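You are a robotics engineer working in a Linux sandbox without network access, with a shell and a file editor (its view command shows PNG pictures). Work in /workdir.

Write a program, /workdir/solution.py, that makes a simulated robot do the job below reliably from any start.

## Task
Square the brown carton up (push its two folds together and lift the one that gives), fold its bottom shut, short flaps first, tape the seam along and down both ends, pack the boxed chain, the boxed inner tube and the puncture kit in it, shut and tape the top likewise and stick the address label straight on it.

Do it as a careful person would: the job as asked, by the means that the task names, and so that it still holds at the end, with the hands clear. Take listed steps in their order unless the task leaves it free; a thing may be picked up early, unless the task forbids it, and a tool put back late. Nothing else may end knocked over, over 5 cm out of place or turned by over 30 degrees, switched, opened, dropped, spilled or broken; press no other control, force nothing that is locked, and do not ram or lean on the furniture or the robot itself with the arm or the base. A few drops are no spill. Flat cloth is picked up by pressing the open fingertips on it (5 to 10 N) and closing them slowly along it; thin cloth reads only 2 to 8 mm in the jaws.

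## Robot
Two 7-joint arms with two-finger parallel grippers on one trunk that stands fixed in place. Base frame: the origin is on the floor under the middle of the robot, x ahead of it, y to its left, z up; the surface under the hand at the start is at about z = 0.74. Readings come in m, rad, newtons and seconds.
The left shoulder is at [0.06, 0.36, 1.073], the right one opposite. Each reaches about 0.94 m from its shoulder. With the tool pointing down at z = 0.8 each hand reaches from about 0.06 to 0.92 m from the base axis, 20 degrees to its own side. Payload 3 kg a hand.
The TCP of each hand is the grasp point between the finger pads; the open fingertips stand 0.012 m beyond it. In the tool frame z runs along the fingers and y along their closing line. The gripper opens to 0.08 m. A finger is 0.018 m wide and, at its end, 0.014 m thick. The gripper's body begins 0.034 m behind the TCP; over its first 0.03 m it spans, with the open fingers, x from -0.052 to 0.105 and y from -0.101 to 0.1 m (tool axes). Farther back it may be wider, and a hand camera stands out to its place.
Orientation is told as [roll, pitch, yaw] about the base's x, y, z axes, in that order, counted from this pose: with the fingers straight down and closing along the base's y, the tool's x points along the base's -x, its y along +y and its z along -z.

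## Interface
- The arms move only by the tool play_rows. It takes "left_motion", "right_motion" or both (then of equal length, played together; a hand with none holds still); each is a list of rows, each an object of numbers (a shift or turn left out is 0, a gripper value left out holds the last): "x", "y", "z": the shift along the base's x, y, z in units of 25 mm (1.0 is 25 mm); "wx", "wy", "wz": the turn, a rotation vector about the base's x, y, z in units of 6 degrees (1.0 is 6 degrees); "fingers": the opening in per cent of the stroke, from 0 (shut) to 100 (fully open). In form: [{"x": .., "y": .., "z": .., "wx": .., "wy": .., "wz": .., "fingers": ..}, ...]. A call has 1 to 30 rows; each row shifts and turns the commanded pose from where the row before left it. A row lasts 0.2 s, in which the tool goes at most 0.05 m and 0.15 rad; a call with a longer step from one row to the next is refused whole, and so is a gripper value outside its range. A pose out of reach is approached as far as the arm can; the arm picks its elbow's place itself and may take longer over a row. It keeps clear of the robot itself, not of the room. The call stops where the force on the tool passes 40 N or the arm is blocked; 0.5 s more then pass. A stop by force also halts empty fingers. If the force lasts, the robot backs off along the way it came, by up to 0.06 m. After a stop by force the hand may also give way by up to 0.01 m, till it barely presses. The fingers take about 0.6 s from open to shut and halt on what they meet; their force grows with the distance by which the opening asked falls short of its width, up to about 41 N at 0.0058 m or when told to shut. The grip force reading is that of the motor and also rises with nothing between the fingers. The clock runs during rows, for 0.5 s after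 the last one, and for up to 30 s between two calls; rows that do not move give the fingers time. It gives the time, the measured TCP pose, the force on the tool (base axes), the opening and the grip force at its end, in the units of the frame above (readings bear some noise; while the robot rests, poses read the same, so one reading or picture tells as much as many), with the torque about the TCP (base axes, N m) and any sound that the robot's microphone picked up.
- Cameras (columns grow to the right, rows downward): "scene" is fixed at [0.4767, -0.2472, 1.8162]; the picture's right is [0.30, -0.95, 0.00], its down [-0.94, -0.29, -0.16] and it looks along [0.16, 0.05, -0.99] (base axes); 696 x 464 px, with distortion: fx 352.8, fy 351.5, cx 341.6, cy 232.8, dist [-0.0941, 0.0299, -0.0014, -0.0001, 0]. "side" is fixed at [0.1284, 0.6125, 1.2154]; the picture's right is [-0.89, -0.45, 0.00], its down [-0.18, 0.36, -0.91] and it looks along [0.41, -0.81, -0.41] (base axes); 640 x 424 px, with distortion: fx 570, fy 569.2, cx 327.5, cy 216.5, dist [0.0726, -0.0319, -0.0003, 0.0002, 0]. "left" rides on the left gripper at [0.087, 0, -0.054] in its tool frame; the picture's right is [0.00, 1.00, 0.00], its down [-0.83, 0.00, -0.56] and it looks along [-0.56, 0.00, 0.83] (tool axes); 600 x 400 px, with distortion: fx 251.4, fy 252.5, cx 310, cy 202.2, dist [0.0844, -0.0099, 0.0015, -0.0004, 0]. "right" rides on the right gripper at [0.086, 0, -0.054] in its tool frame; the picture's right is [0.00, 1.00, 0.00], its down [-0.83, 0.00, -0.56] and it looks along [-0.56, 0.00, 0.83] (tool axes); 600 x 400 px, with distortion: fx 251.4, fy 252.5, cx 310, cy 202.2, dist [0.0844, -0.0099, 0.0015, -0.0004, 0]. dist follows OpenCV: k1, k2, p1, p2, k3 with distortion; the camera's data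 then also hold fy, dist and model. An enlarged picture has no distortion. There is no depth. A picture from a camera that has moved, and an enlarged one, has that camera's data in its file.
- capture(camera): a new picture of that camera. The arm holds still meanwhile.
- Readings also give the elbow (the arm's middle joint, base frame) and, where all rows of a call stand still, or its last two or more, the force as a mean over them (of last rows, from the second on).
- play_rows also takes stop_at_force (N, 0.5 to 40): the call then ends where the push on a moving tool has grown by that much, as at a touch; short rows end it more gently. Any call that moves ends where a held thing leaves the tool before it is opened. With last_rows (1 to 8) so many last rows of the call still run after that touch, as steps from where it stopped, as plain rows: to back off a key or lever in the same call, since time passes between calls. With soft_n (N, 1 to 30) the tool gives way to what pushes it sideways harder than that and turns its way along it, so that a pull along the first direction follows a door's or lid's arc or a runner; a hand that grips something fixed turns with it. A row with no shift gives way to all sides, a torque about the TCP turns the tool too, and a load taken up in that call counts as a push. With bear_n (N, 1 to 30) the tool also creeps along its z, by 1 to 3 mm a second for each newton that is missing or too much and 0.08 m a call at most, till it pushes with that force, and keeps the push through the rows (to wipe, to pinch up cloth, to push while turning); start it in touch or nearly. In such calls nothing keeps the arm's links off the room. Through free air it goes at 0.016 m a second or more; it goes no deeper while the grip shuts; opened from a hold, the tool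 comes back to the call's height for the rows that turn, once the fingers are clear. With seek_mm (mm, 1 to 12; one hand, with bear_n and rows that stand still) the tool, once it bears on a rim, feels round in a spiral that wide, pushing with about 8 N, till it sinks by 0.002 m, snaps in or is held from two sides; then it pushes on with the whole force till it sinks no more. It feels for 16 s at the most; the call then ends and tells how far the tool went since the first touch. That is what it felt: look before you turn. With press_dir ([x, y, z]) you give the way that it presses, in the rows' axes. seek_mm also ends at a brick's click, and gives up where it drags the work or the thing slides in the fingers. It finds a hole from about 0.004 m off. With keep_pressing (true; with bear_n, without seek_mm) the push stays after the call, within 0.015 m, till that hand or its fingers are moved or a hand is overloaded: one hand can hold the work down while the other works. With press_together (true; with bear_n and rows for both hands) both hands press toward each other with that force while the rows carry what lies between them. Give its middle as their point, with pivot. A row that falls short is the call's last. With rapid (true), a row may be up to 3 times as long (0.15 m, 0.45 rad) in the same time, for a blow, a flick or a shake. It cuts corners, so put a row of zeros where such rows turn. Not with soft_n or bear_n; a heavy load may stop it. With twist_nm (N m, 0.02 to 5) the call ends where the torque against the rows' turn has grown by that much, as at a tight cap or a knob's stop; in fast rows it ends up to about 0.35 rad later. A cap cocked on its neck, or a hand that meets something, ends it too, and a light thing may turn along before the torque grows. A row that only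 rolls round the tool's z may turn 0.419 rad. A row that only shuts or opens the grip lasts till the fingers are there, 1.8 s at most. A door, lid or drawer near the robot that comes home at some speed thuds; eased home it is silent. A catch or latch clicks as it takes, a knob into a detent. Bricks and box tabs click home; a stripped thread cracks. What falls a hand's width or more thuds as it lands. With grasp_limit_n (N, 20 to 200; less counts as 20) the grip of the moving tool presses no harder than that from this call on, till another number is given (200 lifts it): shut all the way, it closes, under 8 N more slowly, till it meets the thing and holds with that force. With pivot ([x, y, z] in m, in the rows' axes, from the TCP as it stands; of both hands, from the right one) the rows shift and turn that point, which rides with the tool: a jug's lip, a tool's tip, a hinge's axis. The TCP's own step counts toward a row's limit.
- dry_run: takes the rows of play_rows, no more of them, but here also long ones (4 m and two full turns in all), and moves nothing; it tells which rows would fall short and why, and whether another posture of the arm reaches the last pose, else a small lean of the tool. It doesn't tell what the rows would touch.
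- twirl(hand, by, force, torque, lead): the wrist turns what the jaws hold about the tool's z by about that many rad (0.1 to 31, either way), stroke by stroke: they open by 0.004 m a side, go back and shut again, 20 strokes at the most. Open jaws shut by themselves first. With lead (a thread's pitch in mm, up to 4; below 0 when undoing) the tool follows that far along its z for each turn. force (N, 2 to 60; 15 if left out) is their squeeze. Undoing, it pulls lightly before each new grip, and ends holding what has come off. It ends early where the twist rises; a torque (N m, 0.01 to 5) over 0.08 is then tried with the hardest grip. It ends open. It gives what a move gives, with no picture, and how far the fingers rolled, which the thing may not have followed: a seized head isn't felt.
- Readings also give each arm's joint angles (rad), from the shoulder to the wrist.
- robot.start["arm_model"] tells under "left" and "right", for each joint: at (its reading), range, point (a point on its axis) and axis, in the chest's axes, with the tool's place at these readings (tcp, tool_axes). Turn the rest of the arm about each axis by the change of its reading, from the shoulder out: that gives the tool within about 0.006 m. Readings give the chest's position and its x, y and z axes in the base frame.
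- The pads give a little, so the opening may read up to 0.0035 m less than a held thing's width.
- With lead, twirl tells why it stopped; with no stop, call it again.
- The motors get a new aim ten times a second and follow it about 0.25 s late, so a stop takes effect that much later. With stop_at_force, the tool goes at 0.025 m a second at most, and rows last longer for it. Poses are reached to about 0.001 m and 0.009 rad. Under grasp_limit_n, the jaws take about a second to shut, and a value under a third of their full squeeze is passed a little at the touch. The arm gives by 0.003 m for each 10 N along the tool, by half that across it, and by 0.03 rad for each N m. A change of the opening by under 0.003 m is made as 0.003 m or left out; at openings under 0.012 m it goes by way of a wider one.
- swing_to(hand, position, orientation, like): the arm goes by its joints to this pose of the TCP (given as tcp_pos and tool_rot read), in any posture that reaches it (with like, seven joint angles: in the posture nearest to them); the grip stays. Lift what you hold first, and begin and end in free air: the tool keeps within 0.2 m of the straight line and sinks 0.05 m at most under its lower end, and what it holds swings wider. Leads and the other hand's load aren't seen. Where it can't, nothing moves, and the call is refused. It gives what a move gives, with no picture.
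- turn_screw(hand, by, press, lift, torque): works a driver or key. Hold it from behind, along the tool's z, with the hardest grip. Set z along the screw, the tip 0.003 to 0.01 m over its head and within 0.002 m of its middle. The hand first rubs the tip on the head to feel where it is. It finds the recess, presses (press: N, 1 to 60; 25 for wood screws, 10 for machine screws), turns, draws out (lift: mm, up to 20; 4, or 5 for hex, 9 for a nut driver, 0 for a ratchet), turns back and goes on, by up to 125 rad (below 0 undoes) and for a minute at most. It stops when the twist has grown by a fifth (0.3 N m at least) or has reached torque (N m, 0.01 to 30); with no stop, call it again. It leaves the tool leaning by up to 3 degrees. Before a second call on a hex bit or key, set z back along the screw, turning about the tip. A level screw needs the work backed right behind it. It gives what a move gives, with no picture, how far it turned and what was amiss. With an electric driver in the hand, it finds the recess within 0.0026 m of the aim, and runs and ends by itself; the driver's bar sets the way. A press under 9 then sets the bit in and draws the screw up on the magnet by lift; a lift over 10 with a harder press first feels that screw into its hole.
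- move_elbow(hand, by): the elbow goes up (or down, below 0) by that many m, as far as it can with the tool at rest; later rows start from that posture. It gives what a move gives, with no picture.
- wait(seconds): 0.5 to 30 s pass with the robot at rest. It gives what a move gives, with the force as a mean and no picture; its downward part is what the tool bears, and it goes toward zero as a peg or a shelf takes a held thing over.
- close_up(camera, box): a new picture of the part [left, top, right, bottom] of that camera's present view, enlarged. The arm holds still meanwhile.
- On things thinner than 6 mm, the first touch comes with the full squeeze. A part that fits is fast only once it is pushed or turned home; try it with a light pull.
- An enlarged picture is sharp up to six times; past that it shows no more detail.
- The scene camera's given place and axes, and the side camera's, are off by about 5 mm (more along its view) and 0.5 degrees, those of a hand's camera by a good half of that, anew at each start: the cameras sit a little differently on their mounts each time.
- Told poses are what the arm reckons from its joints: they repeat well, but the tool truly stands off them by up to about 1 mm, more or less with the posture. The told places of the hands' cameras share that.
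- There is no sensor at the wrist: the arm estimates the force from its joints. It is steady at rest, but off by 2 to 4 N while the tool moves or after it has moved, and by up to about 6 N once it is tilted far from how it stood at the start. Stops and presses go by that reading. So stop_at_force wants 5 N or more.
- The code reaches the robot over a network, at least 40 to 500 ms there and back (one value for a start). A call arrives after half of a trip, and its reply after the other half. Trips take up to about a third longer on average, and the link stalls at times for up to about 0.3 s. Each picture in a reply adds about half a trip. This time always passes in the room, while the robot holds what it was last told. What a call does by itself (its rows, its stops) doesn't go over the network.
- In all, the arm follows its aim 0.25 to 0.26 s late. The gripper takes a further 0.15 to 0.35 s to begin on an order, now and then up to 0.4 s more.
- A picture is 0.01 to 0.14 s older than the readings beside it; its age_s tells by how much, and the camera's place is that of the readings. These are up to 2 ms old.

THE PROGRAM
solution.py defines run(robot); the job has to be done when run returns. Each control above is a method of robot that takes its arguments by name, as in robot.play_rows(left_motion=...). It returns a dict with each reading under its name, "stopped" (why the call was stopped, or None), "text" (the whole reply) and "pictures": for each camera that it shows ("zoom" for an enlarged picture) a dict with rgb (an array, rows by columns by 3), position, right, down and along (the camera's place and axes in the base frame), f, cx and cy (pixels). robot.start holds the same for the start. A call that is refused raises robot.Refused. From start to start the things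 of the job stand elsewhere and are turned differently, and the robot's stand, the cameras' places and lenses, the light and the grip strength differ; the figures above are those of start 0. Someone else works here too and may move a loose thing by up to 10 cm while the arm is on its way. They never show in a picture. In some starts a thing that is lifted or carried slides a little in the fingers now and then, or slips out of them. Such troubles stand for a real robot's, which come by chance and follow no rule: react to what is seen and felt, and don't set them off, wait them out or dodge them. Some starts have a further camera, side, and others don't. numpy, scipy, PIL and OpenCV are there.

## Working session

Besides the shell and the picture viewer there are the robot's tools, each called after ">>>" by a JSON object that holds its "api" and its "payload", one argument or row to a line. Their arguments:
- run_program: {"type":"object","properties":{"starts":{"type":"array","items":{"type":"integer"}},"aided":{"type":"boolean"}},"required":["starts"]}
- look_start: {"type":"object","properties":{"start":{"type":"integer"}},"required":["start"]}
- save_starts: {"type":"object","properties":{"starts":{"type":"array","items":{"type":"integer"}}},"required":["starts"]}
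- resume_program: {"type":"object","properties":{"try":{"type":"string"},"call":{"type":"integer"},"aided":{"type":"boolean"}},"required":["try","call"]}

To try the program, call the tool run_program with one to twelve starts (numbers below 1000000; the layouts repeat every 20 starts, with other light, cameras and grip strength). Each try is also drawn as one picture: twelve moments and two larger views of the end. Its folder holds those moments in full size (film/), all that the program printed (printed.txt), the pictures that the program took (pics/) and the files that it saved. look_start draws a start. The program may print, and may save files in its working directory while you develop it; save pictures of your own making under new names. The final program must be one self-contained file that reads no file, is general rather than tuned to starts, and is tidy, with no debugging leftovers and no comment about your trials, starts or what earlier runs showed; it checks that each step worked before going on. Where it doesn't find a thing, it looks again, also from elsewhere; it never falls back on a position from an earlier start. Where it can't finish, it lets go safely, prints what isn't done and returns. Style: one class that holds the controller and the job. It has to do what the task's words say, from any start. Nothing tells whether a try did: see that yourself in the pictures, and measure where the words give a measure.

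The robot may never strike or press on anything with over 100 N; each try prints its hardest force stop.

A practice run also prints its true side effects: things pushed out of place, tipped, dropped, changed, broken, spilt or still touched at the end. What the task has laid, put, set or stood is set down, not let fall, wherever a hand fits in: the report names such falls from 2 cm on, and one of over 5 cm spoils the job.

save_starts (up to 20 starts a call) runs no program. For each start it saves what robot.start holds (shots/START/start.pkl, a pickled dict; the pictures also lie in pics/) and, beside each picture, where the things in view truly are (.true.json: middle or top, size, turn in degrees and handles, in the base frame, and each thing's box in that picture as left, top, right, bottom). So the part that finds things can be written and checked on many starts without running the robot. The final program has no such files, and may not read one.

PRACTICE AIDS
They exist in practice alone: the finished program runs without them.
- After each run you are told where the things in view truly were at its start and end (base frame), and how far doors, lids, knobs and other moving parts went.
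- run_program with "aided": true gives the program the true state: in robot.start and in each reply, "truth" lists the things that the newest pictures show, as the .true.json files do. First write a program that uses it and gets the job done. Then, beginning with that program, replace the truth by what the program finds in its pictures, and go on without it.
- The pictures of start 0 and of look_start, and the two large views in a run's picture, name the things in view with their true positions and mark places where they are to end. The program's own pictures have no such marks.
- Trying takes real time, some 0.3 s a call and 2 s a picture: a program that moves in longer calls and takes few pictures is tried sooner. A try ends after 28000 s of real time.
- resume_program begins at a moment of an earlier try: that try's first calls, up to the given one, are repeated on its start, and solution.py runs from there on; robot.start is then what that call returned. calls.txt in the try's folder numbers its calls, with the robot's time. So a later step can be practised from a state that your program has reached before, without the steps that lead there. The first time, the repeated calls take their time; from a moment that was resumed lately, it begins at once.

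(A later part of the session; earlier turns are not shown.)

View /workdir/runs/062_start19/film.png

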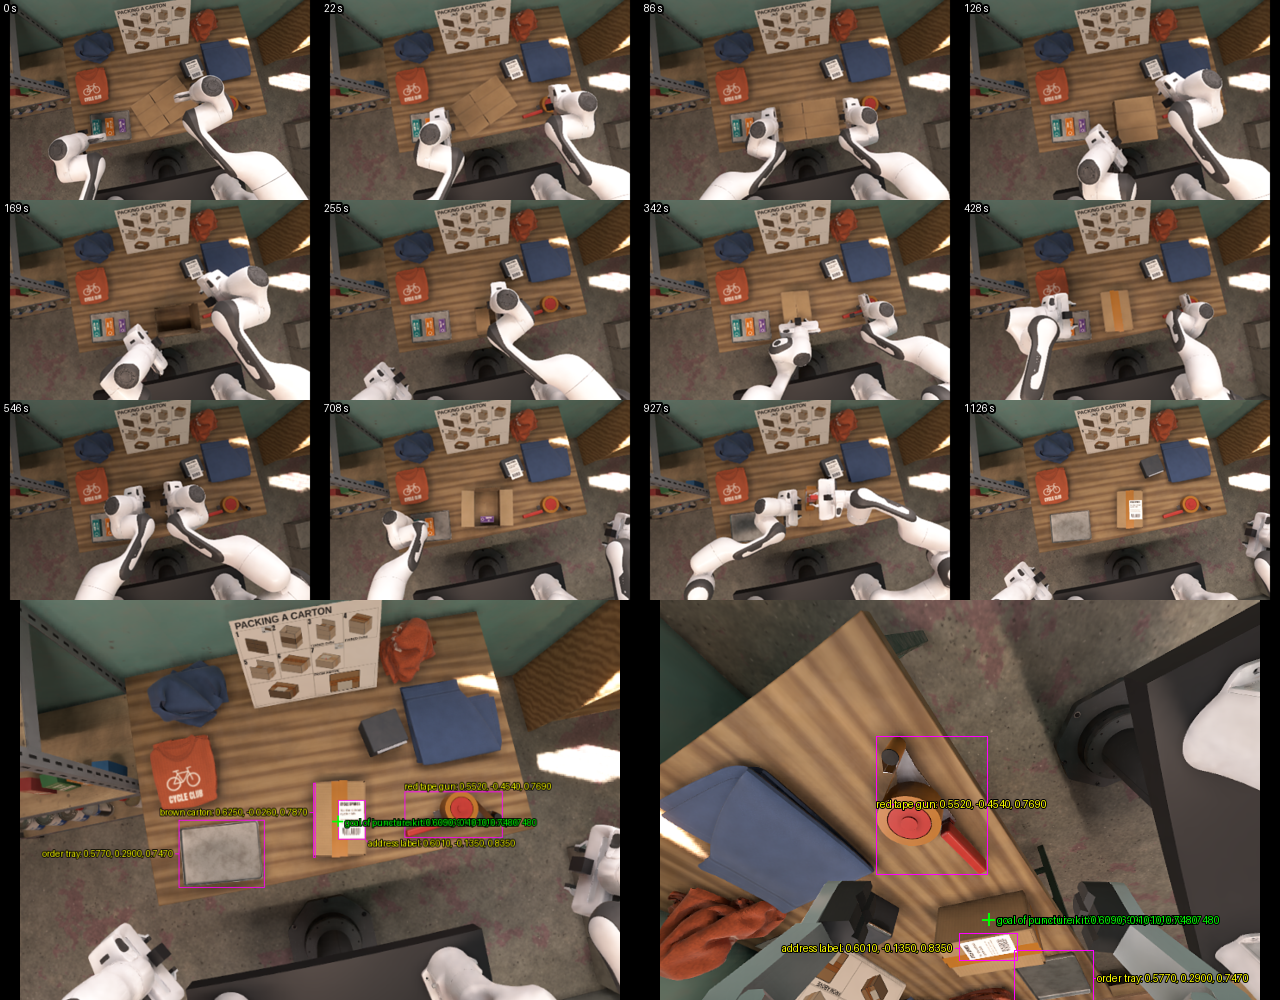

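```bash
cd /workdir && sed -n 286,306p runs/062_start9/trace.txt | cut -c1-230; grep -n "plan\|room" runs/062_start9/log.txt; echo; sed -n 17,42p runs/062_start15/trace.txt | cut -c1-330; head -20 runs/062_start15/log.txt
```

```text
286 t715 play_rows run_tape tape r p[ 0.738 -0.184  1.022] F[-1.2, 0.0, 4.2] g0.0218 q[-0.67  0.64  0.83  1.91  1.66  0.91  0.62] bB90 bT90 bW92 fB90 fT90 lB90 lT90 lW88 rT90 [('rton', [0.647, -0.058, 0.787], -26.0, 90), (' gun', 
287 t718 play_rows run_tape tape r p[ 0.645 -0.139  1.021] F[-1.5, -0.2, 4.4] g0.0218 q[-0.77  0.44  0.95  2.22  1.89  0.96  0.46] bB90 bT90 bW92 fB90 fT90 lB90 lT90 lW88 rT90 [('rton', [0.647, -0.058, 0.787], -26.0, 90), (' gun',
288 t719 play_rows run_tape tape l p[ 0.564 -0.101  0.88 ] F[-2.1, -0.1, 0.2] g0.0617 q[ 0.69  0.55 -0.01  1.97 -0.82  0.16  1.02] bB90 bT90 bW92 fB90 fT90 lB90 lT90 lW88 rT90 [('rton', [0.647, -0.058, 0.787], -26.0, 90), (' gun',
289 t724 play_rows run_tape tape l p[ 0.643 -0.07   0.87 ] F[-2.6, 0.0, 2.6] g0.0797 q[-0.34  1.36  1.23  1.47 -0.61  0.94 -1.3 ] bT90 fB90 fT90 lB90 lT90 lW88 rB90 rT90 rW88 [('rton', [0.647, -0.058, 0.787], -26.0, 90), (' gun', 
290 t726 play_rows run_tape tape l p[ 0.643 -0.07   0.849] F[-4.7, 2.1, 12.4] g0.08 q[-0.32  1.39  1.21  1.46 -0.61  0.92 -1.32] bT90 fB90 fT90 lB90 lT90 lW88 rB90 rT90 rW88 [('rton', [0.647, -0.058, 0.787], -26.0, 90), (' gun', [
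291 t731 play_rows run_tape tape r p[ 0.402 -0.02   0.962] F[-2.0, -0.3, 4.7] g0.0221 q[-0.71  0.08  1.28  2.8   2.57  1.26 -0.93] bT90 fB90 fT90 lB90 lT90 lW88 rB90 rT90 rW88 [('rton', [0.647, -0.058, 0.787], -26.0, 90), (' gun',
292 t735 play_rows round_near_edge run_tape r p[ 0.362 -0.002  0.928] F[-2.2, -0.4, -3.6] g0.0218 q[-0.54  0.32  1.13  2.82  2.6   1.26 -1.3 ] bT90 fB90 fT90 lB90 lT90 lW88 rB90 rT90 rW88 [('rton', [0.648, -0.058, 0.787], -26.0, 9
293 t737 play_rows run_tape tape r p[ 0.37  -0.006  0.894] F[-9.1, 3.4, -2.1] g0.0224 q[-0.42  0.5   0.93  2.76  2.5   1.28 -1.5 ] bT90 fB90 fT90 lB90 lT90 lW88 rB90 rT90 rW88 [('rton', [0.649, -0.059, 0.787], -26.0, 90), (' gun',
294 t741 play_rows run_tape tape r p[ 0.416 -0.029  0.945] F[-7.3, 2.4, -5.3] g0.0224 q[-0.7   0.29  1.17  2.74  2.45  1.18 -0.84] bT90 fB90 fT90 lB90 lT90 lW88 rB90 rT90 rW88 [('rton', [0.649, -0.059, 0.787], -26.0, 90), (' gun',
295 t742 play_rows run_tape tape r p[ 0.429 -0.034  0.954] F[-8.6, 4.7, -5.8] g0.0224 q[-0.75  0.26  1.21  2.73  2.43  1.17 -0.69] bT90 fB90 fT90 lB90 lT90 lW88 rB90 rT90 rW88 [('rton', [0.649, -0.059, 0.787], -26.0, 90), (' gun',
296 t744 play_rows run_tape tape r p[ 0.414 -0.027  1.048] F[-2.8, 0.9, -4.1] g0.022 q[-1.44  0.56  1.99  2.73  2.49  0.76 -0.5 ] bT90 fB90 fT90 lB90 lT90 lW88 rB90 rT90 rW88 [('rton', [0.649, -0.059, 0.787], -26.0, 90), (' gun', 
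297 t746 play_rows run_tape tape l p[0.704 0.056 0.981] F[-1.9, -1.3, 0.7] g0.0797 q[-0.53  1.25  1.35  1.38 -0.51  1.24 -1.4 ] bT90 fB90 fT90 lB90 lT90 lW88 rB90 rT90 rW88 [('rton', [0.649, -0.059, 0.787], -26.0, 90), (' gun', [0
298 t749 play_rows travel put_down r p[ 0.404 -0.234  1.09 ] F[-1.7, -1.9, -4.3] g0.0218 q[-1.77  0.9   2.13  2.45  2.85 -0.57 -0.99] bT90 fB90 fT90 lB90 lT90 lW88 rB90 rT90 rW88 [('rton', [0.649, -0.059, 0.787], -26.0, 90), (' gu
299 t750 play_rows travel put_down r p[ 0.404 -0.236  1.089] F[-2.6, 0.1, -4.4] g0.0218 q[-1.78  0.89  2.13  2.45  2.85 -0.57 -0.98] bT90 fB90 fT90 lB90 lT90 lW88 rB90 rT90 rW88 [('rton', [0.649, -0.059, 0.787], -26.0, 90), (' gun
300 t751 play_rows travel put_down r p[ 0.403 -0.239  1.086] F[-2.2, -0.3, -3.0] g0.0218 q[-1.78  0.89  2.13  2.46  2.84 -0.57 -0.98] bT90 fB90 fT90 lB90 lT90 lW88 rB90 rT90 rW88 [('rton', [0.649, -0.059, 0.787], -26.0, 90), (' gu
301 t752 play_rows travel put_down r p[ 0.403 -0.241  1.084] F[-0.6, -0.6, -3.2] g0.0218 q[-1.78  0.89  2.13  2.46  2.84 -0.58 -0.98] bT90 fB90 fT90 lB90 lT90 lW88 rB90 rT90 rW88 [('rton', [0.649, -0.059, 0.787], -26.0, 90), (' gu
302 t752 play_rows travel put_down r p[ 0.403 -0.243  1.081] F[-0.7, 1.2, -2.7] g0.0218 q[-1.79  0.88  2.13  2.46  2.83 -0.57 -0.98] bT90 fB90 fT90 lB90 lT90 lW88 rB90 rT90 rW88 [('rton', [0.649, -0.059, 0.787], -26.0, 90), (' gun
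303 t753 play_rows travel put_down r p[ 0.403 -0.246  1.078] F[-1.0, 1.2, -3.4] g0.0218 q[-1.8   0.87  2.12  2.46  2.85 -0.58 -1.  ] bT90 fB90 fT90 lB90 lT90 lW88 rB90 rT90 rW88 [('rton', [0.649, -0.059, 0.787], -26.0, 90), (' gun
304 t754 play_rows travel put_down r p[ 0.402 -0.249  1.075] F[-0.2, 0.4, -4.9] g0.0218 q[-1.81  0.86  2.13  2.47  2.84 -0.57 -1.  ] bT90 fB90 fT90 lB90 lT90 lW88 rB90 rT90 rW88 [('rton', [0.649, -0.059, 0.787], -26.0, 90), (' gun
305 t755 play_rows travel put_down r p[ 0.403 -0.248  1.08 ] F[-0.5, -1.6, -4.4] g0.0218 q[-1.81  0.86  2.14  2.46  2.84 -0.58 -1.  ] bT90 fB90 fT90 lB90 lT90 lW88 rB90 rT90 rW88 [('rton', [0.649, -0.059, 0.787], -26.0, 90), (' gu
306 t756 play_rows travel put_down r p[ 0.402 -0.248  1.081] F[-0.9, -0.8, -4.6] g0.0218 q[-1.82  0.86  2.15  2.47  2.84 -0.57 -0.99] bT90 fB90 fT90 lB90 lT90 lW88 rB90 rT90 rW88 [('rton', [0.649, -0.059, 0.787], -26.0, 90), (' gu
4:   plan (0.469,-0.138,-0.4) -> (0.480,-0.162,-19.0) [0.53] 19s
6:   room 0.53 29
16:   plan (0.476,-0.184,-107.6) -> (0.570,-0.050,-14.0) [0.61 0.72] 17s
18:   room 0.69 
21:   room 0.67 
47:   room 0.50 
54:   room 0.95 
57:   plan (0.603,-0.053,-15.9) -> (0.620,-0.120,-24.0) [1.   1.   1.   0.78 1.   1.   0.95] 68s
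59:   room 1.00 ('right', 0)
66:   room 1.00 ('left', 0)
73:   room 1.00 ('left', 0)
81:   room 0.84 
86:   room 1.00 

17 t51 play_rows travel find_flat l p[ 0.558 -0.066  0.905] F[0.8, 0.5, 1.5] g0.048 q[ 0.31  0.52  0.4   1.88 -0.13  0.7  -0.81] r p[ 0.557 -0.388  0.911] F[-1.2, 0.4, -1.4] g0.048 q[-0.24  0.11  0.16  2.4   0.08  0.64 -1.71] bB0 bT0 bW178 fB0 lB0 lT0 lW2 rB-0 rT-0 rW2 [('rton', [0.56, -0.155, 0.742], -90.0, 0)]
18 t53 play_rows travel find_flat l p[ 0.557 -0.067  0.905] F[1.1, 0.2, 0.9] g0.048 q[ 0.32  0.52  0.4   1.88 -0.13  0.7  -0.81] r p[ 0.557 -0.388  0.911] F[-1.2, 0.5, -1.3] g0.048 q[-0.24  0.11  0.16  2.4   0.08  0.64 -1.71] bB0 bT0 bW178 fB0 lB0 lT0 lW2 rB-0 rT-0 rW2 [('rton', [0.56, -0.155, 0.742], -90.0, 0)]
19 t0 capture find_flat square_up bB0 bT0 bW178 fB0 lB0 lT0 lW2 rB-0 rT-0 rW2 [('rton', [0.56, -0.155, 0.742], -90.0, 0)]
20 t0 capture find_flat square_up bB0 bT0 bW178 fB0 lB0 lT0 lW2 rB-0 rT-0 rW2 [('rton', [0.56, -0.155, 0.742], -90.0, 0)]
21 t63 play_rows travel drag l p[ 0.561 -0.114  0.864] F[-0.1, 0.0, 2.2] g0.048 q[ 0.41  0.68  0.37  1.72 -0.19  0.7  -0.75] r p[ 0.558 -0.347  0.863] F[-1.5, 0.9, -0.8] g0.048 q[-0.22  0.22  0.22  2.41  0.2   0.52 -1.73] bB0 bT0 bW178 fT0 lB0 lT0 lW2 rB-0 rT-0 rW2 [('rton', [0.56, -0.155, 0.742], -90.0, 0)]
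22 t64 play_rows travel drag l p[ 0.562 -0.114  0.783] F[0.2, -0.1, 2.5] g0.048 q[ 0.44  0.84  0.32  1.68 -0.23  0.58 -0.74] r p[ 0.558 -0.347  0.782] F[-0.7, 0.7, 0.6] g0.048 q[-0.21  0.44  0.21  2.38  0.18  0.34 -1.75] bB0 bT0 bW178 fT0 lB0 lT0 lW2 rB-0 rT-0 rW2 [('rton', [0.56, -0.155, 0.742], -90.0, 0)]
23 t65 play_rows drag carry l p[ 0.562 -0.114  0.764] F[0.2, 0.8, 3.6] g0.048 q[ 0.45  0.87  0.31  1.67 -0.24  0.55 -0.73] r p[ 0.558 -0.347  0.765] F[-1.0, -0.9, 2.7] g0.0482 q[-0.2   0.49  0.2   2.36  0.18  0.3  -1.75] bB0 bT0 bW178 fT0 lB0 lT0 lW2 rB0 rT-0 rW2 [('rton', [0.56, -0.155, 0.743], -90.0, 1)]
24 t68 play_rows bring drag l p[ 0.54  -0.143  0.766] F[2.5, 2.6, 5.4] g0.0482 q[ 0.5   0.89  0.33  1.64 -0.26  0.58 -0.73] r p[ 0.523 -0.375  0.764] F[2.6, 0.0, 8.9] g0.0477 q[-0.28  0.44  0.22  2.48  0.21  0.24 -1.78] bB0 bW178 fB0 fT0 lB0 lT0 lW2 rB0 rT-0 rW2 [('rton', [0.537, -0.183, 0.744], -94.0, 1)]
25 t69 play_rows travel find_flat l p[ 0.539 -0.102  0.902] F[-0.6, -0.3, 0.5] g0.048 q[ 0.36  0.56  0.43  1.83 -0.16  0.72 -0.81] r p[ 0.518 -0.421  0.907] F[0.3, -0.2, -1.7] g0.048 q[-0.34  0.03  0.2   2.52  0.12  0.61 -1.75] bB0 bW178 fB0 fT0 lB0 lT0 lW2 rB0 rT-0 rW2 [('rton', [0.536, -0.183, 0.742], -94.0, 0)]
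26 t70 play_rows travel find_flat l p[ 0.539 -0.101  0.902] F[-0.4, -0.3, 0.8] g0.048 q[ 0.36  0.56  0.43  1.83 -0.16  0.72 -0.81] r p[ 0.518 -0.421  0.907] F[-0.2, -0.1, -1.0] g0.048 q[-0.34  0.03  0.2   2.52  0.12  0.6  -1.75] bB0 bW178 fB0 fT0 lB0 lT0 lW2 rB0 rT-0 rW2 [('rton', [0.536, -0.183, 0.742], -94.0, 0)]
27 t0 capture find_flat carry bB0 bW178 fB0 fT0 lB0 lT0 lW2 rB0 rT-0 rW2 [('rton', [0.536, -0.183, 0.742], -94.0, 0)]
28 t0 capture find_flat carry bB0 bW178 fB0 fT0 lB0 lT0 lW2 rB0 rT-0 rW2 [('rton', [0.536, -0.183, 0.742], -94.0, 0)]
29 t76 play_rows travel square_up l p[ 0.539 -0.056  0.863] F[0.0, 0.2, 2.4] g0.048 q[ 0.29  0.55  0.42  1.96 -0.16  0.59 -0.85] r p[ 0.517 -0.46   0.863] F[-1.8, 0.9, 1.6] g0.048 q[-0.39  0.16  0.16  2.5   0.09  0.5  -1.83] bB0 bT0 bW178 fB0 lB0 lT0 lW2 rB0 rT-0 rW2 [('rton', [0.536, -0.183, 0.742], -94.0, 0)]
30 t77 play_rows travel square_up l p[ 0.54  -0.056  0.795] F[0.3, 0.6, 1.1] g0.048 q[ 0.34  0.69  0.36  1.93 -0.22  0.48 -0.83] r p[ 0.517 -0.46   0.801] F[-1.6, 1.6, -0.9] g0.048 q[-0.37  0.33  0.14  2.48  0.06  0.35 -1.81] bB0 bT0 bW178 fB0 lB0 lT0 lW2 rB0 rT-0 rW2 [('rton', [0.536, -0.183, 0.742], -94.0, 0)]
31 t0 capture stays stays bB0 bT0 bW178 fB0 lB0 lT0 lW2 rB0 rT-0 rW2 [('rton', [0.536, -0.183, 0.742], -94.0, 0)]
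32 t0 capture stays stays bB0 bT0 bW178 fB0 lB0 lT0 lW2 rB0 rT-0 rW2 [('rton', [0.536, -0.183, 0.742], -94.0, 0)]
33 t82 play_rows gently square_up l p[ 0.54  -0.056  0.755] F[-0.8, 0.2, 3.3] g0.048 q[ 0.36  0.78  0.32  1.9  -0.24  0.43 -0.82] r p[ 0.517 -0.46   0.761] F[-1.8, -0.3, 0.2] g0.048 q[-0.36  0.45  0.13  2.45  0.04  0.26 -1.81] bB0 bT0 bW178 fB0 lB0 lT0 lW2 rB0 rT-0 rW2 [('rton', [0.536, -0.183, 0.742], -94.0, 0)]
34 t83 play_rows square_up f l p[ 0.539 -0.064  0.755] F[-1.5, 1.1, 0.8] g0.048 q[ 0.38  0.79  0.32  1.88 -0.24  0.44 -0.81] r p[ 0.516 -0.46   0.761] F[-1.8, -0.2, 0.4] g0.048 q[-0.36  0.45  0.13  2.45  0.04  0.25 -1.81] bB0 bW178 fB0 fT0 lB0 lT0 lW2 rB0 rT-0 rW2 [('rton', [0.536, -0.185, 0.742], -93.0, 0)]
35 t85 play_rows square_up f r p[ 0.517 -0.449  0.761] F[-0.7, -1.2, -0.3] g0.048 q[-0.34  0.45  0.12  2.46  0.04  0.25 -1.77] bB0 bT0 bW178 fB0 lB0 lT0 lW2 rB0 rT-0 rW2 [('rton', [0.537, -0.181, 0.742], -93.0, 0)]
36 t92 play_rows square_up f l p[ 0.536 -0.148  0.886] F[0.6, 1.1, 2.7] g0.048 q[ 0.01  0.79  0.82  1.93  0.02  0.27 -1.08] r p[ 0.522 -0.37   0.903] F[-0.5, 0.0, -0.8] g0.048 q[-0.4   0.04  0.36  2.52  0.22  0.6  -1.76] bB0 bT0 bW178 fB0 fT0 lB0 lT0 lW2 rB0 rW2 [('rton', [0.537, -0.186, 0.742], -93.0, 0)]
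37 t93 play_rows square_up f l p[ 0.535 -0.162  0.907] F[0.0, 0.8, 3.4] g0.048 q[-0.08  0.85  0.94  1.94  0.04  0.22 -1.14] r p[ 0.523 -0.345  0.904] F[-1.8, 0.3, -0.2] g0.048 q[-0.37  0.04  0.38  2.52  0.23  0.59 -1.71] bB0 bT0 bW178 fB0 lB0 lT0 lW2 rB0 rT-0 rW2 [('rton', [0.537, -0.186, 0.742], -93.0, 0)]
38 t98 wait square_up f bB0 bT0 bW178 fB0 lB0 lT0 lW2 rB0 rT-0 rW2 [('rton', [0.537, -0.186, 0.742], -93.0, 0)]
39 t103 play_rows square_up f l p[ 0.538 -0.127  0.803] F[-0.5, -0.6, 1.2] g0.048 q[ 0.03  0.94  0.75  1.92 -0.03  0.16 -1.15] r p[ 0.518 -0.451  0.902] F[-1.1, 1.6, -0.3] g0.048 q[-0.48  0.06  0.26  2.48  0.21  0.63 -1.92] bB0 bW178 fB0 fT0 lB0 lT0 lW2 rB0 rT-0 rW2 [('rton', [0.537, -0.186, 0.742], -93.0, 0)]
40 t106 play_rows travel watch l p[ 0.463 -0.143  1.078] F[1.0, 0.2, 1.9] g0.08 q[ 0.31  0.19  0.6   1.93 -0.06  0.79 -0.21] r p[ 0.59  -0.418  1.078] F[-0.5, 0.3, -2.0] g0.08 q[-0.44  0.05  0.26  1.97  0.22  1.3  -2.26] bT0 bW178 fB0 lB0 lT0 lW2 rB0 rT-0 rW2 [('rton', [0.537, -0.186, 0.742], -93.0, 0)]
41 t107 play_rows travel watch l p[ 0.463 -0.143  1.078] F[0.9, 0.4, 1.6] g0.08 q[ 0.31  0.19  0.6   1.93 -0.06  0.79 -0.21] r p[ 0.59  -0.418  1.078] F[-0.4, 0.0, -2.3] g0.08 q[-0.44  0.05  0.26  1.97  0.22  1.29 -2.26] bT0 bW178 fB0 lB0 lT0 lW2 rB0 rT-0 rW2 [('rton', [0.537, -0.186, 0.742], -93.0, 0)]
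42 t0 capture watch find_carton bT0 bW178 fB0 lB0 lT0 lW2 rB0 rT-0 rW2 [('rton', [0.537, -0.186, 0.742], -93.0, 0)]
[0] find the things call 0 t0 real 0
[1] square the carton up call 16 t17 real 545
   rec[20] flat carton (0.560,-0.230,-0.8) q0.33 err [-0.4 -0.3 -0.8]
   plan (0.560,-0.230,-0.8) -> (0.530,-0.260,-4.0) [0.53] 7s
   rec[28] flat carton (0.528,-0.259,-3.1) q0.31 err [-2.8 -0.9  0.9]
   room 0.53 21
   rec[32] flat carton (0.528,-0.259,-3.5) q0.30 err [-2.3 -0.9  0.5]
   see[43] lying r0.018 (0.533,-0.261,-3.1) [  0   0   0   0 -30] q0.18 dguess [ 6 19  0] | err [-0.4 -0.7 -0.1] true [ nan  nan  nan  nan -88.] BAD 8s
   see[43] lying r0.13 (0.524,-0.351,-3.4) [ 0  0  0  0 -9] q0.18 dguess [ -3 -71   0] | err [ -9.5 -90.6  -0.4] true [ nan  nan  nan  nan -88.] BAD 9s
   see[47] lying r0.018 (0.533,-0.262,-3.3) [0 0 0 0 2] q0.15 dguess [ 6 18  0] | err [-0.4 -1.9 -0.3] true [ nan  nan  nan  nan -88.] BAD 3s
   see[47] lying r0.13 (0.530,-0.408,-1.4) [  0   0   0   0 -11] q0.17 dguess [   3 -128    2] | err [  -2.7 -147.8    1.6] true [ nan  nan  nan  nan -88.] BAD 4s
   see[51] lying r0.018 (0.518,-0.266,-0.8) [  0   0   0   0 -13] q0.13 dguess [-9 14  2] | err [-15.2  -5.9   2.2] true [ nan  nan  nan  nan -88.] BAD 5s
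   see[51] lying r0.13 (0.492,-0.347,-0.5) [ 0  0  0  0 -9] q0.15 dguess [-35 -66   3] | err [-41.5 -86.3   2.5] true [ nan  nan  nan  nan -88.] BAD 8s
   FAIL the carton is not to be seen ['f:1789', 'square_up:1265', 'find_carton:1082']
   see[58] lying r0.018 (0.531,-0.279,-3.3) [ 0  0  0  0 -9] q0.14 dguess [4 1 0] | err [ -1.7 -18.8  -0.3] true [ nan  nan  nan  nan -88.] BAD 5s
   see[58] lying r0.13 (0.528,-0.354,-1.0) [ 0  0  0  0 -9] q0.17 dguess [  1 -73   2] | err [ -4.8 -93.4   2. ] true [ nan  nan  nan  nan -88.] BAD 6s
   see[62] lying r0.018 (0.525,-0.269,-4.5) [ 0  0  0  0 -9] q0.14 dguess [-2 12 -1] | err [-8.  -8.5 -1.5] true [ nan  nan  nan  nan -88.] BAD 3s
   see[62] lying r0.13 (0.531,-0.412,-1.4) [ 0  0  0  0 -9] q0.17 dguess [   4 -132    2] | err [  -2.3 -151.8    1.6] true [ nan  nan  nan  nan -88.] BAD 3s
   see[66] lying r0.018 (0.518,-0.272,-0.9) [ 0  0  0  0 -9] q0.12 dguess [-9  9  2] | err [-15.2 -11.    2.1] true [ nan  nan  nan  nan -88.] BAD 2s
   see[66] lying r0.13 (0.490,-0.347,-0.3) [ 0  0  0  0 -9] q0.15 dguess [-37 -67   3] | err [-42.9 -86.8   2.7] true [ nan  nan  nan  nan -88.] BAD 3s
```

```bash
cd /workdir && cat src/a_paths.py src/d_plan.py
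```

```text
# A key maps hands to (TCP position, tool axes, opening); a path is a list of keys.

def both(make):
    return {hand: make(side) for hand, side in SIDE.items()}


def raised(key, height):
    return {hand: (position + Z * height, *rest) for hand, (position, *rest) in key.items()}


def lookout(target, bearing, radius=0.25, height=0.28):
    """A hand pose whose camera looks at a point, which it sees clear of the fingers."""
    axes = down(bearing - 180) @ rot(Y, 26 - math.degrees(math.atan2(radius, height)))
    return target + rot(Z, bearing) @ vec(radius, 0, height) - axes @ CAMERA, axes, STROKE


def parked(hand):
    return {hand: (vec(0.38, {"left": 0.38, "right": -0.6}[hand], 1.08), down(-60 * SIDE[hand]), STROKE)}


def other(hand):
    return "right" if hand == "left" else "left"


def dragging(half):
    """Fingertips on the walls of the flat carton."""
    return both(lambda s: (*tip(vec(0, s * half, 0.012), flank(s, 8)), 0.048))


def at_folds(left, right):
    """The fingertips' inner edges at the height of the flat carton's two hinges."""
    spots = {1: vec(0, left, 0.0045), -1: vec(0, right, 0.0095)}
    return both(lambda s: (*tip(spots[s], flank(s, 6 + 2 * s), -0.009), 0.048))


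def squaring(fold=FOLDS / 2, span=FOLDS):
    """Paths that start the fold that gives, bend the carton well past square and ease it back."""
    def key(angle, roll, shift):
        squeeze = np.interp(angle, (2, 4, 6, 8, 10, 15, 25, 50), (8, 12, 14, 14, 12, 5, 3, 0)) / 1000
        left = vec(0, fold - shift, 0.0045 + 0.22 * sin(roll))
        diagonal = rot(X, roll) @ vec(0, -0.22 - 0.15 * cos(angle), 0.15 * sin(angle))
        right = left + diagonal + unit(diagonal) * (span - FOLDS - squeeze)
        return {"left": (*tip(left, flank(1, max(8, angle - roll - 45)), -0.009), 0.048),
                "right": (*tip(right, flank(-1, min(4 + angle / 5, 8)), -0.009), 0.048)}

    start = [key(a, 0, max(0, a - 10) / 3000) for a in (2, 4, 6, 8, 10, 15, 25)]
    bend = [key(a, np.interp(a, (25, 50, 90, 135), (0, 5, 22, 47)), np.interp(a, (25, 135), (0.005, 0.11)))
            for a in range(30, 136, 5)]
    ease = [key(a, np.interp(a, (90, 135), (9, 47)), np.interp(a, (90, 135), (0.09, 0.11))) for a in range(130, 89, -5)]
    away = {"left": vec(0, 0.015, 0.02), "right": vec(0, -0.04, 0)}
    return start, bend, ease + [{hand: (p + away[hand], *rest) for hand, (p, *rest) in ease[-1].items()}]


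def clamping(centre, half, lean, swing):
    """The fingertips of both hands on the two sides of a thing."""
    return both(lambda s: (*tip(centre + s * half * Y, flank(s, lean, swing), -0.009), 0.056))


def tumbling(size, grip, lean, swing, by, shift=0.0):
    """Paths that come up to a box, squeeze it, turn it a quarter about y, set it down and let go."""
    def key(angle, lift, spare):
        centre = vec(shift * angle / by, 0, (size[2] * cos(angle) + size[0] * abs(sin(angle))) / 2 + lift)
        return clamping(centre + rot(Y, angle) @ grip, size[1] / 2 + spare, lean, swing - angle)

    return ([key(0, 0.02, 0.022), key(0, 0, 0.015)], [key(0, 0, -0.004)],
            [key(a, 0.012, -0.004) for a in np.linspace(0, by, 10)], [key(by, 0, -0.004)], [key(by, 0, 0.022)])


def standing_up(swing, skew=0.0):
    """The lying carton goes onto its top flaps."""
    return tumbling((2 * FLAP + WALL - 0.002, LENGTH + BOARD, WIDTH + BOARD), vec(0, 0.035 * sin(skew), 0.035), 45, swing, 90)


def turning_over():
    """The carton goes from its top flaps onto one end, and from there onto its bottom."""
    length, width, height = LENGTH + BOARD, WIDTH + BOARD, HINGE["inverted"] + BOARD / 2
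    return (tumbling((length, width, height), vec(0, 0, 0.0375), 41, -62, -90),
            tumbling((height, width, length), vec(-0.0095, 0, 0), 41, -65, -90, 0.03))


def short_fold(stance, angle, radius, spare=0.0, across=False):
    """One finger of each upright hand on a short flap: the left at -x, the right at +x.

    Unless the carton lies across the robot, each hand keeps to its own side, to let the other arm pass.
    """
    def pose(s):
        along, normal = vec(s * sin(angle), 0, cos(angle)), vec(-s * cos(angle), 0, sin(angle))
        hinge = vec(-s * LENGTH / 2, 0 if across else s * 0.028, HINGE[stance] - BOARD)
        point = hinge + along * radius + normal * (0.002 + spare)
        lean, finger = rot(Y, -s * 6), np.interp(angle, (90, 105), (0.054, 0.04))
        return (*tip(point - lean @ X * s * finger, lean @ down(90 if across else -90 * s)), STROKE)

    return both(pose)


def long_fold(stance, angle, radius=0.055, spare=0.0, outward=False):
    """The fingertips of each hand on the outside of a long flap, or on its inside to bend it outward."""
    def pose(s):
        lean = np.interp(-angle, (0, 40, 90), (22, 15, 8)) if outward else np.interp(angle, (-40, 0), (40, 32))
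        axes, hinge = flank(s, lean), vec(0, s * WIDTH / 2, HINGE[stance])
        along, normal = vec(0, -s * sin(angle), cos(angle)), vec(0, s * cos(angle), sin(angle)) * (-1 if outward else 1)
        if angle <= -lean and not outward:
            return hinge + along * 0.075 + normal * 0.002 + axes @ vec(0.009 + spare, 0, 0.003), axes, STROKE
        thickness = 0.009 * (abs(normal @ axes[:, 0]) + abs(normal @ axes[:, 2]))
        return hinge + along * radius + normal * (0.002 + thickness + spare) - axes[:, 2] * 0.003, axes, STROKE

    return both(pose)


def splaying():
    """Paths that bend the long top flaps far outward, and leave them again."""
    arc = ((0, 0.06), (10, 0.06), (20, 0.06), (35, 0.055), (50, 0.055), (65, 0.055), (80, 0.05), (95, 0.05),
           (110, 0.05), (125, 0.05), (135, 0.05))
    return ([long_fold("upright", 0, r, 0.008, True) for r in (0.11, 0.06)]
            + [long_fold("upright", -a, r, 0, True) for a, r in arc],
            [long_fold("upright", -a, 0.05, 0.005, True) for a in (120, 105, 90, 75, 60)])


def scooping(hand):
    """A hand gets under a splayed long flap and brings it up and over."""
    position, axes, opening = long_fold("upright", -85, spare=0.008)[hand]
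    return ([{hand: (position - axes[:, 2] * back + Z * up, axes, opening)} for back, up in ((0.05, 0.06), (0.05, 0), (0, 0))]
            + [{hand: long_fold("upright", a)[hand]} for a in (-80, -65, -50, -40, -25, -10, 0, 15, 30, 45, 60)])


def holding(x, y, height, axes, opening=STROKE):
    """The outer edges of the fingertips at a point."""
    return (*tip(vec(x, y, height), axes, 0.009), opening)


def gun_hold(sag):
    """The tool's axes in the frame of a gun that has turned so far in the jaws."""
    return down(0) @ rot(Y, -sag)


def taping(stance, sag=0.0, twist=17.0, slide=0.0):
    """The gun's paths: up the far end, over its edge, along the seam, round and down the near end, the cut, away.

    sag and slide tell how far the gun has turned in the jaws and slid out of them.
    A station is the roller's place, the gun's pitch and how far the hand rolls on beyond that:
    the handle then wedges between the jaws, which is what presses the roller on an end wall.
    On the upright carton the tails stop half way down, where those of the bottom begin.
    """
    def key(x, z, pitch, roll=0.0):
        roller, axes = vec(x, 0, HINGE[stance] + BOARD / 2 + z), rot(Y, pitch) @ np.column_stack([-Z, X, -Y])
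        return {"right": (roller + axes @ (GUN_GRIP - GUN_ROLLER - X * slide), rot(Y, roll) @ axes @ gun_hold(sag), None)}

    def path(*stations):
        return [key(*station) for station in stations]

    wall, back = (LENGTH + BOARD) / 2 + 0.012, -0.7 * twist
    start, end = (-0.054, -0.054) if stance == "inverted" else (-0.042, -0.041)
    return SimpleNamespace(
        far_end=path((wall + 0.022, 0.04, 0), (wall + 0.016, start, 0), (wall - 0.004, start, 0)),
        rise=path((wall, start, 0, twist), (wall, -0.004, 0, twist)),
        corner=path((wall, -0.006, 0), (wall, 0, 0), (0.124, 0.009, 0), (0.119, 0.0145, 0), (0.112, 0.0145, 0)),
        landing=path((0.112, 0.0145, 0), (0.106, 0.0145, 0), (0.104, 0.008, 0)),
        first_half=path((0.104, 0.008, 0), (0, 0.008, 0)),
        second_half=path(*((-0.108 * part, 0.008 - 0.0025 * part, -58 * part) for part in np.linspace(0, 1, 13))),
        rounding=path((-0.111, 0.015, -59), (-0.127, 0.014, -62), (-0.136, 0.004, -66), (-0.136, -0.007, -66)),
        descent=path((0.003 - wall, -0.011, -66), (0.001 - wall, 0.0012 * back - 0.011, -66, back), (0.001 - wall, end, -66, back)),
        cut=path(*((-wall - gap, end, pitch, back) for gap, pitch in ((0, -54), (0.001, -42), (0.003, -36), (0.005, -30), (0.007, -24)))),
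        away=path((-0.18, end, -30, back), (-0.18, 0.04, -25)))


def lowering(name, hand):
    """Where a hand lets go of a thing in the carton: the kit at the near end, the other two stacked in the middle."""
    x, floor, roll = {KIT: (-0.033, 0.008, 28), TUBE: (0.001, 0.005, 0), CHAIN: (0.001, 0.05, 0)}[name]
    _, width, height = GOODS[name]
    z = floor + (height - 0.002) * cos(roll) + width / 2 * sin(roll)
    return {hand: (vec(x, 0, z), rot(Y, roll) @ down(-90 * SIDE[hand]) @ rot(Y, 15), None)}


def grasping(name, hand, yaw, floor=TRAY_FLOOR):
    """The open jaws round the top of a thing that is to be packed."""
    _, width, height = GOODS[name]
    return {hand: (Z * (floor + height - 0.002), down(yaw) @ rot(Y, 15), width + 0.018)}


def pinching_ends(opening):
    """The jaws of both hands round the short flaps of the upright carton."""
    return both(lambda s: (vec(-s * LENGTH / 2, s * 0.038, 0.152), flank(s, 14), opening))


def label_hand(point, pitch, opening=None):
    """The right hand with its jaws one above the other, pointing along +x and down."""
    return {"right": (point, rot(Y, -pitch) @ down(90), opening)}


def peeling(height=LABEL_HEIGHT):
    """The way of the jaws round the label's free end."""
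    edge = vec(-LABEL[0] / 2, 0, height)
    return [label_hand(edge + vec(x, 0, z), 45, opening) for x, z, opening in
            ((-0.0177, 0.0297, 0.04), (0.0035, 0.0085, 0.04), (0.0125, 0.0255, 0.04))]


def laying(top):
    """The label's far end touches first; then the hand sinks and lays the rest down."""
    far = vec(0.05, -0.036, top)
    return [label_hand(far + vec(-back, 0, up), pitch) for back, up, pitch in
            ((0.088, 0.12, 35), (0.086, 0.07, 35), (0.094, 0.05, 45), (0.102, 0.022, 55))]


def work(boxes, *parts, errand=None, overhang=0.03):
    """What a piece of work asks of the carton's place.

    parts are (path, rough posture); an errand is a path in the base frame that must pass the carton.
    """
    hands = [box for path, _ in parts for key in path for p, axes, opening in key.values()
             for box in hand_boxes((p, axes), STROKE if opening is None else opening)]
    points = outline(hands + boxes, 0.012, 0)[0]
    points = points[np.argsort(points[:, 2])]
    points = points[np.unique(np.round(points[:, :2] / 0.012), axis=0, return_index=True)[1]]
    visitors = [box for key in errand or () for p, axes, _ in key.values() for box in hand_boxes((p, axes), STROKE)]
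    wrists = [[key[hand][0] - 0.25 * key[hand][1][:, 2] for hand in SIDE] for path, _ in parts for key in path if len(key) > 1]
    return SimpleNamespace(parts=parts, wrists=np.reshape(wrists, (-1, 2, 3)), low=points[points[:, 2] < 0.1], carton=outline(boxes, 0.015)[0],
                           visitors=visitors, overhang=overhang)


    # -------------------------------------------------------- choosing where to work

    def kinematics(self, hand, joints):
        """TCP positions, tool axes and Jacobians for many postures."""
        model = self.arms[hand]
        turn, shift = np.tile(self.chest[1], (len(joints), 1, 1)), np.tile(self.chest[0], (len(joints), 1))
        axes, points = [], []
        for axis, point, angle in zip(model["axis"], model["point"], (joints - model["at"]).T):
            axes.append(turn @ axis)
            points.append(turn @ point + shift)
            turn = turn @ rot(unit(vec(*axis)), np.degrees(angle))
            shift = points[-1] - turn @ point
        tcp, axes = turn @ model["tcp"] + shift, np.stack(axes, 1)
        jacobian = np.concatenate([np.cross(axes, tcp[:, None] - np.stack(points, 1)), axes], 2)
        return tcp, turn @ np.transpose(model["tool_axes"]), jacobian.transpose(0, 2, 1)

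    def joint_margin(self, path, posture, places):
        """For each place, how far the joints keep from their limits along a path; below 0 if out of reach."""
        margin = np.ones(len(places))
        for hand in SIDE:
            low, high = np.transpose(self.arms[hand]["range"])
            low[3] = 0.55                              # a straighter elbow adds no reach
            low[5] += 0.15                             # the arm does not swing its elbow to spare this joint
            joints = np.tile(posture, (len(places), 1))
            for number, (position, axes, _) in enumerate(key[hand] for key in path if hand in key):
                position, axes = spread(places, position[None])[:, 0], rot(Z, places[:, 2]) @ axes
                for left_to_go in range(9 if number else 22, -1, -1):
                    tcp, tool, jacobian = self.kinematics(hand, joints)
                    error = np.c_[position - tcp, Rotation.from_matrix(axes @ tool.transpose(0, 2, 1)).as_rotvec()]
                    ease = (np.exp((low - joints) / 0.3) - np.exp((joints - high) / 0.3)) * 0.15 * (left_to_go > 3)
                    wanted = error[..., None] - jacobian @ ease[..., None]
                    step = ease + (jacobian.transpose(0, 2, 1) @ np.linalg.solve(
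                        jacobian @ jacobian.transpose(0, 2, 1) + 1e-4 * np.eye(6), wanted))[..., 0]
                    joints = np.clip(joints + step / np.maximum(1, abs(step).max(1, keepdims=True) / 0.4), low, high)
                miss = np.linalg.norm(error * vec(1, 1, 1, 0.2, 0.2, 0.2), axis=1)
                spare = np.minimum(joints - low, high - joints).min(1)
                margin = np.minimum(margin, np.where(miss > 0.002, -10 * miss, spare))
        return margin

    def arm_gap(self, wrists, places):
        """For each place, how far either wrist keeps from the other arm, as seen from above."""
        gaps, ends = [], [spread(places, points)[..., :2] for points in wrists.transpose(1, 0, 2)]
        for hand, own, foreign in zip(SIDE, ends, ends[::-1]):
            shoulder = (self.chest[0] + self.chest[1] @ self.arms[hand]["point"][1])[:2]
            arm, way = own - shoulder, foreign - shoulder
            part = np.clip((way * arm).sum(-1) / (arm * arm).sum(-1), 0, 1)
            gaps.append(np.linalg.norm(way - part[..., None] * arm, axis=-1).min(1, initial=1))
        return np.min(gaps, axis=0)

    def obstacles(self, without=()):
        return self.clutter + [placed(place, box) for name, place in self.things.items() if name not in without
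                               for box in SOLIDS[name]]

    def rate(self, job, places):
        """How well each place suits a piece of work: 1 is ample and 0 is the limit."""
        if isinstance(job, dict):
            return np.max([self.rate(way, places) for way in job.values()], axis=0)

        def room(points, boxes):
            return lambda some: np.concatenate([distance(spread(part, points), boxes).min(1) / 0.02
                                                for part in np.array_split(some, 1 + len(some) // 50)])

        feet, obstacles = job.carton[job.carton[:, 2] < 0.005], self.obstacles()
        tests = [lambda some: (spread(some, feet)[..., 0].min(1) - self.edge + job.overhang) / 0.02,
                 lambda some: (self.arm_gap(job.wrists, some) - 0.14) / 0.04,
                 room(job.low[::9], obstacles), room(job.carton[::15], job.visitors),
                 room(job.low, obstacles), room(job.carton, job.visitors)]
        tests += [lambda some, part=part: self.joint_margin(*part, some) / 0.2 for part in job.parts]
        rating = np.ones(len(places))
        for test in tests:
            hopeful = rating >= min(0, rating.max() - 0.3)
            rating[hopeful] = np.minimum(rating[hopeful], test(places[hopeful]))
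        return rating

    def best_place(self, jobs):
        """A place that suits the next piece of work, and as many of the following ones as can be."""
        places = lattice((0.56, -0.12, -4), (0.11, 0.21, 20), (0.01, 0.014, 5))
        rating = self.rate(jobs[0], places)
        places, rating = (a[rating >= min(0.4, rating.max())] for a in (places, rating))
        for job in jobs[1:]:
            further = np.minimum(rating, self.rate(job, places))
            if further.max() < 0.4:
                break
            places, rating = places[further >= 0.4], further[further >= 0.4]
        crowd = apart(places[:, None], places) < 0.025
        return places[np.argmax(rating + 0.01 * (crowd @ rating) - 0.008 * abs(places[:, 2] + 4))]

    @staticmethod
    def standing_ways(aside=0.0, *parts):
        """The hands may turn the lying carton over different parts of their swing."""
        return {swing: work(flat_boxes() if parts else carton_boxes("lying"), *parts,
                            ([{hand: (p + Y * aside, *rest) for hand, (p, *rest) in key.items()}
                              for path in standing_up(swing) for key in path][::2], BESIDE), overhang=0.06)
                for swing in (29, 21)}

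    def squaring_ways(self):
        _, bend, ease = squaring()
        return self.standing_ways(-0.025, ([at_folds(0.193, -0.193)] + bend[::3] + ease[::3] + ease[-2:], BESIDE))

    def taping_job(self, stance):
        paths = taping(stance)
        gun = paths.far_end[:2] + paths.rise[-1:] + paths.second_half[::6] + paths.descent + paths.away[:1]
        return work(carton_boxes(stance, (90, 90, 45, 45, 0)), (gun, WITH_GUN),
                    ([{"left": holding(0, 0.06, HINGE[stance], flank(1, 40))}], BESIDE),
                    errand=[key_at(self.things[GUN], {"right": (GUN_GRIP, down(0), None)})])

    @staticmethod
    def turning_job():
        return work(carton_boxes("inverted"), *(([key for path in flip for key in path][::2], BESIDE) for flip in turning_over()))

    @staticmethod
    def splaying_job():
        return work(carton_boxes("upright"), (splaying()[0][::3], BESIDE))

    def packing_ways(self, name):
        """For each hand that can pick a thing up: how it does so, and what that asks of the carton's place."""
        ways, place = {}, self.things[name]
        for hand, side in SIDE.items():
            margins = {yaw: self.joint_margin([raised(grasping(name, hand, yaw), z) for z in (0.2, 0)],
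                                              ABOVE[:6] + (-math.radians(abs(yaw)),), place[None])[0]
                       for yaw in (0, -180 * side)}
            yaw = max(margins, key=lambda y: margins[y] + 0.2 * (y == 0))
            if margins[yaw] > 0.05:
                fetch = [key_at(place, raised(grasping(name, hand, yaw), z)) for z in (0, 0.04, 0.08, 0.12)]
                ways[hand, yaw] = work(carton_boxes("upright", (0, 0, -79, -79, 0)),
                                       ([raised(lowering(name, hand), z) for z in (0.2, 0)], BESIDE), errand=fetch)
        if not ways:
            raise Failure(f"the {name} is out of reach")
        return ways

    @staticmethod
    def shutting_job():
        return work(carton_boxes("upright"), ([short_fold("upright", 0, 0.1, 0.012), short_fold("upright", 135, 0.036)], BESIDE),
                    (scooping("left")[:6] + scooping("right")[:6], BESIDE))

    def labelling_job(self, aside=0.0):
        boxes = [(centre + Y * aside, *rest) for centre, *rest in carton_boxes("upright", (90, 90, 90, 90, 0))]
        return work(boxes, (laying(HINGE["upright"])[::3], WITH_LABEL),
                    errand=[key_at(self.things[LABEL_NAME], key) for key in peeling()])
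```

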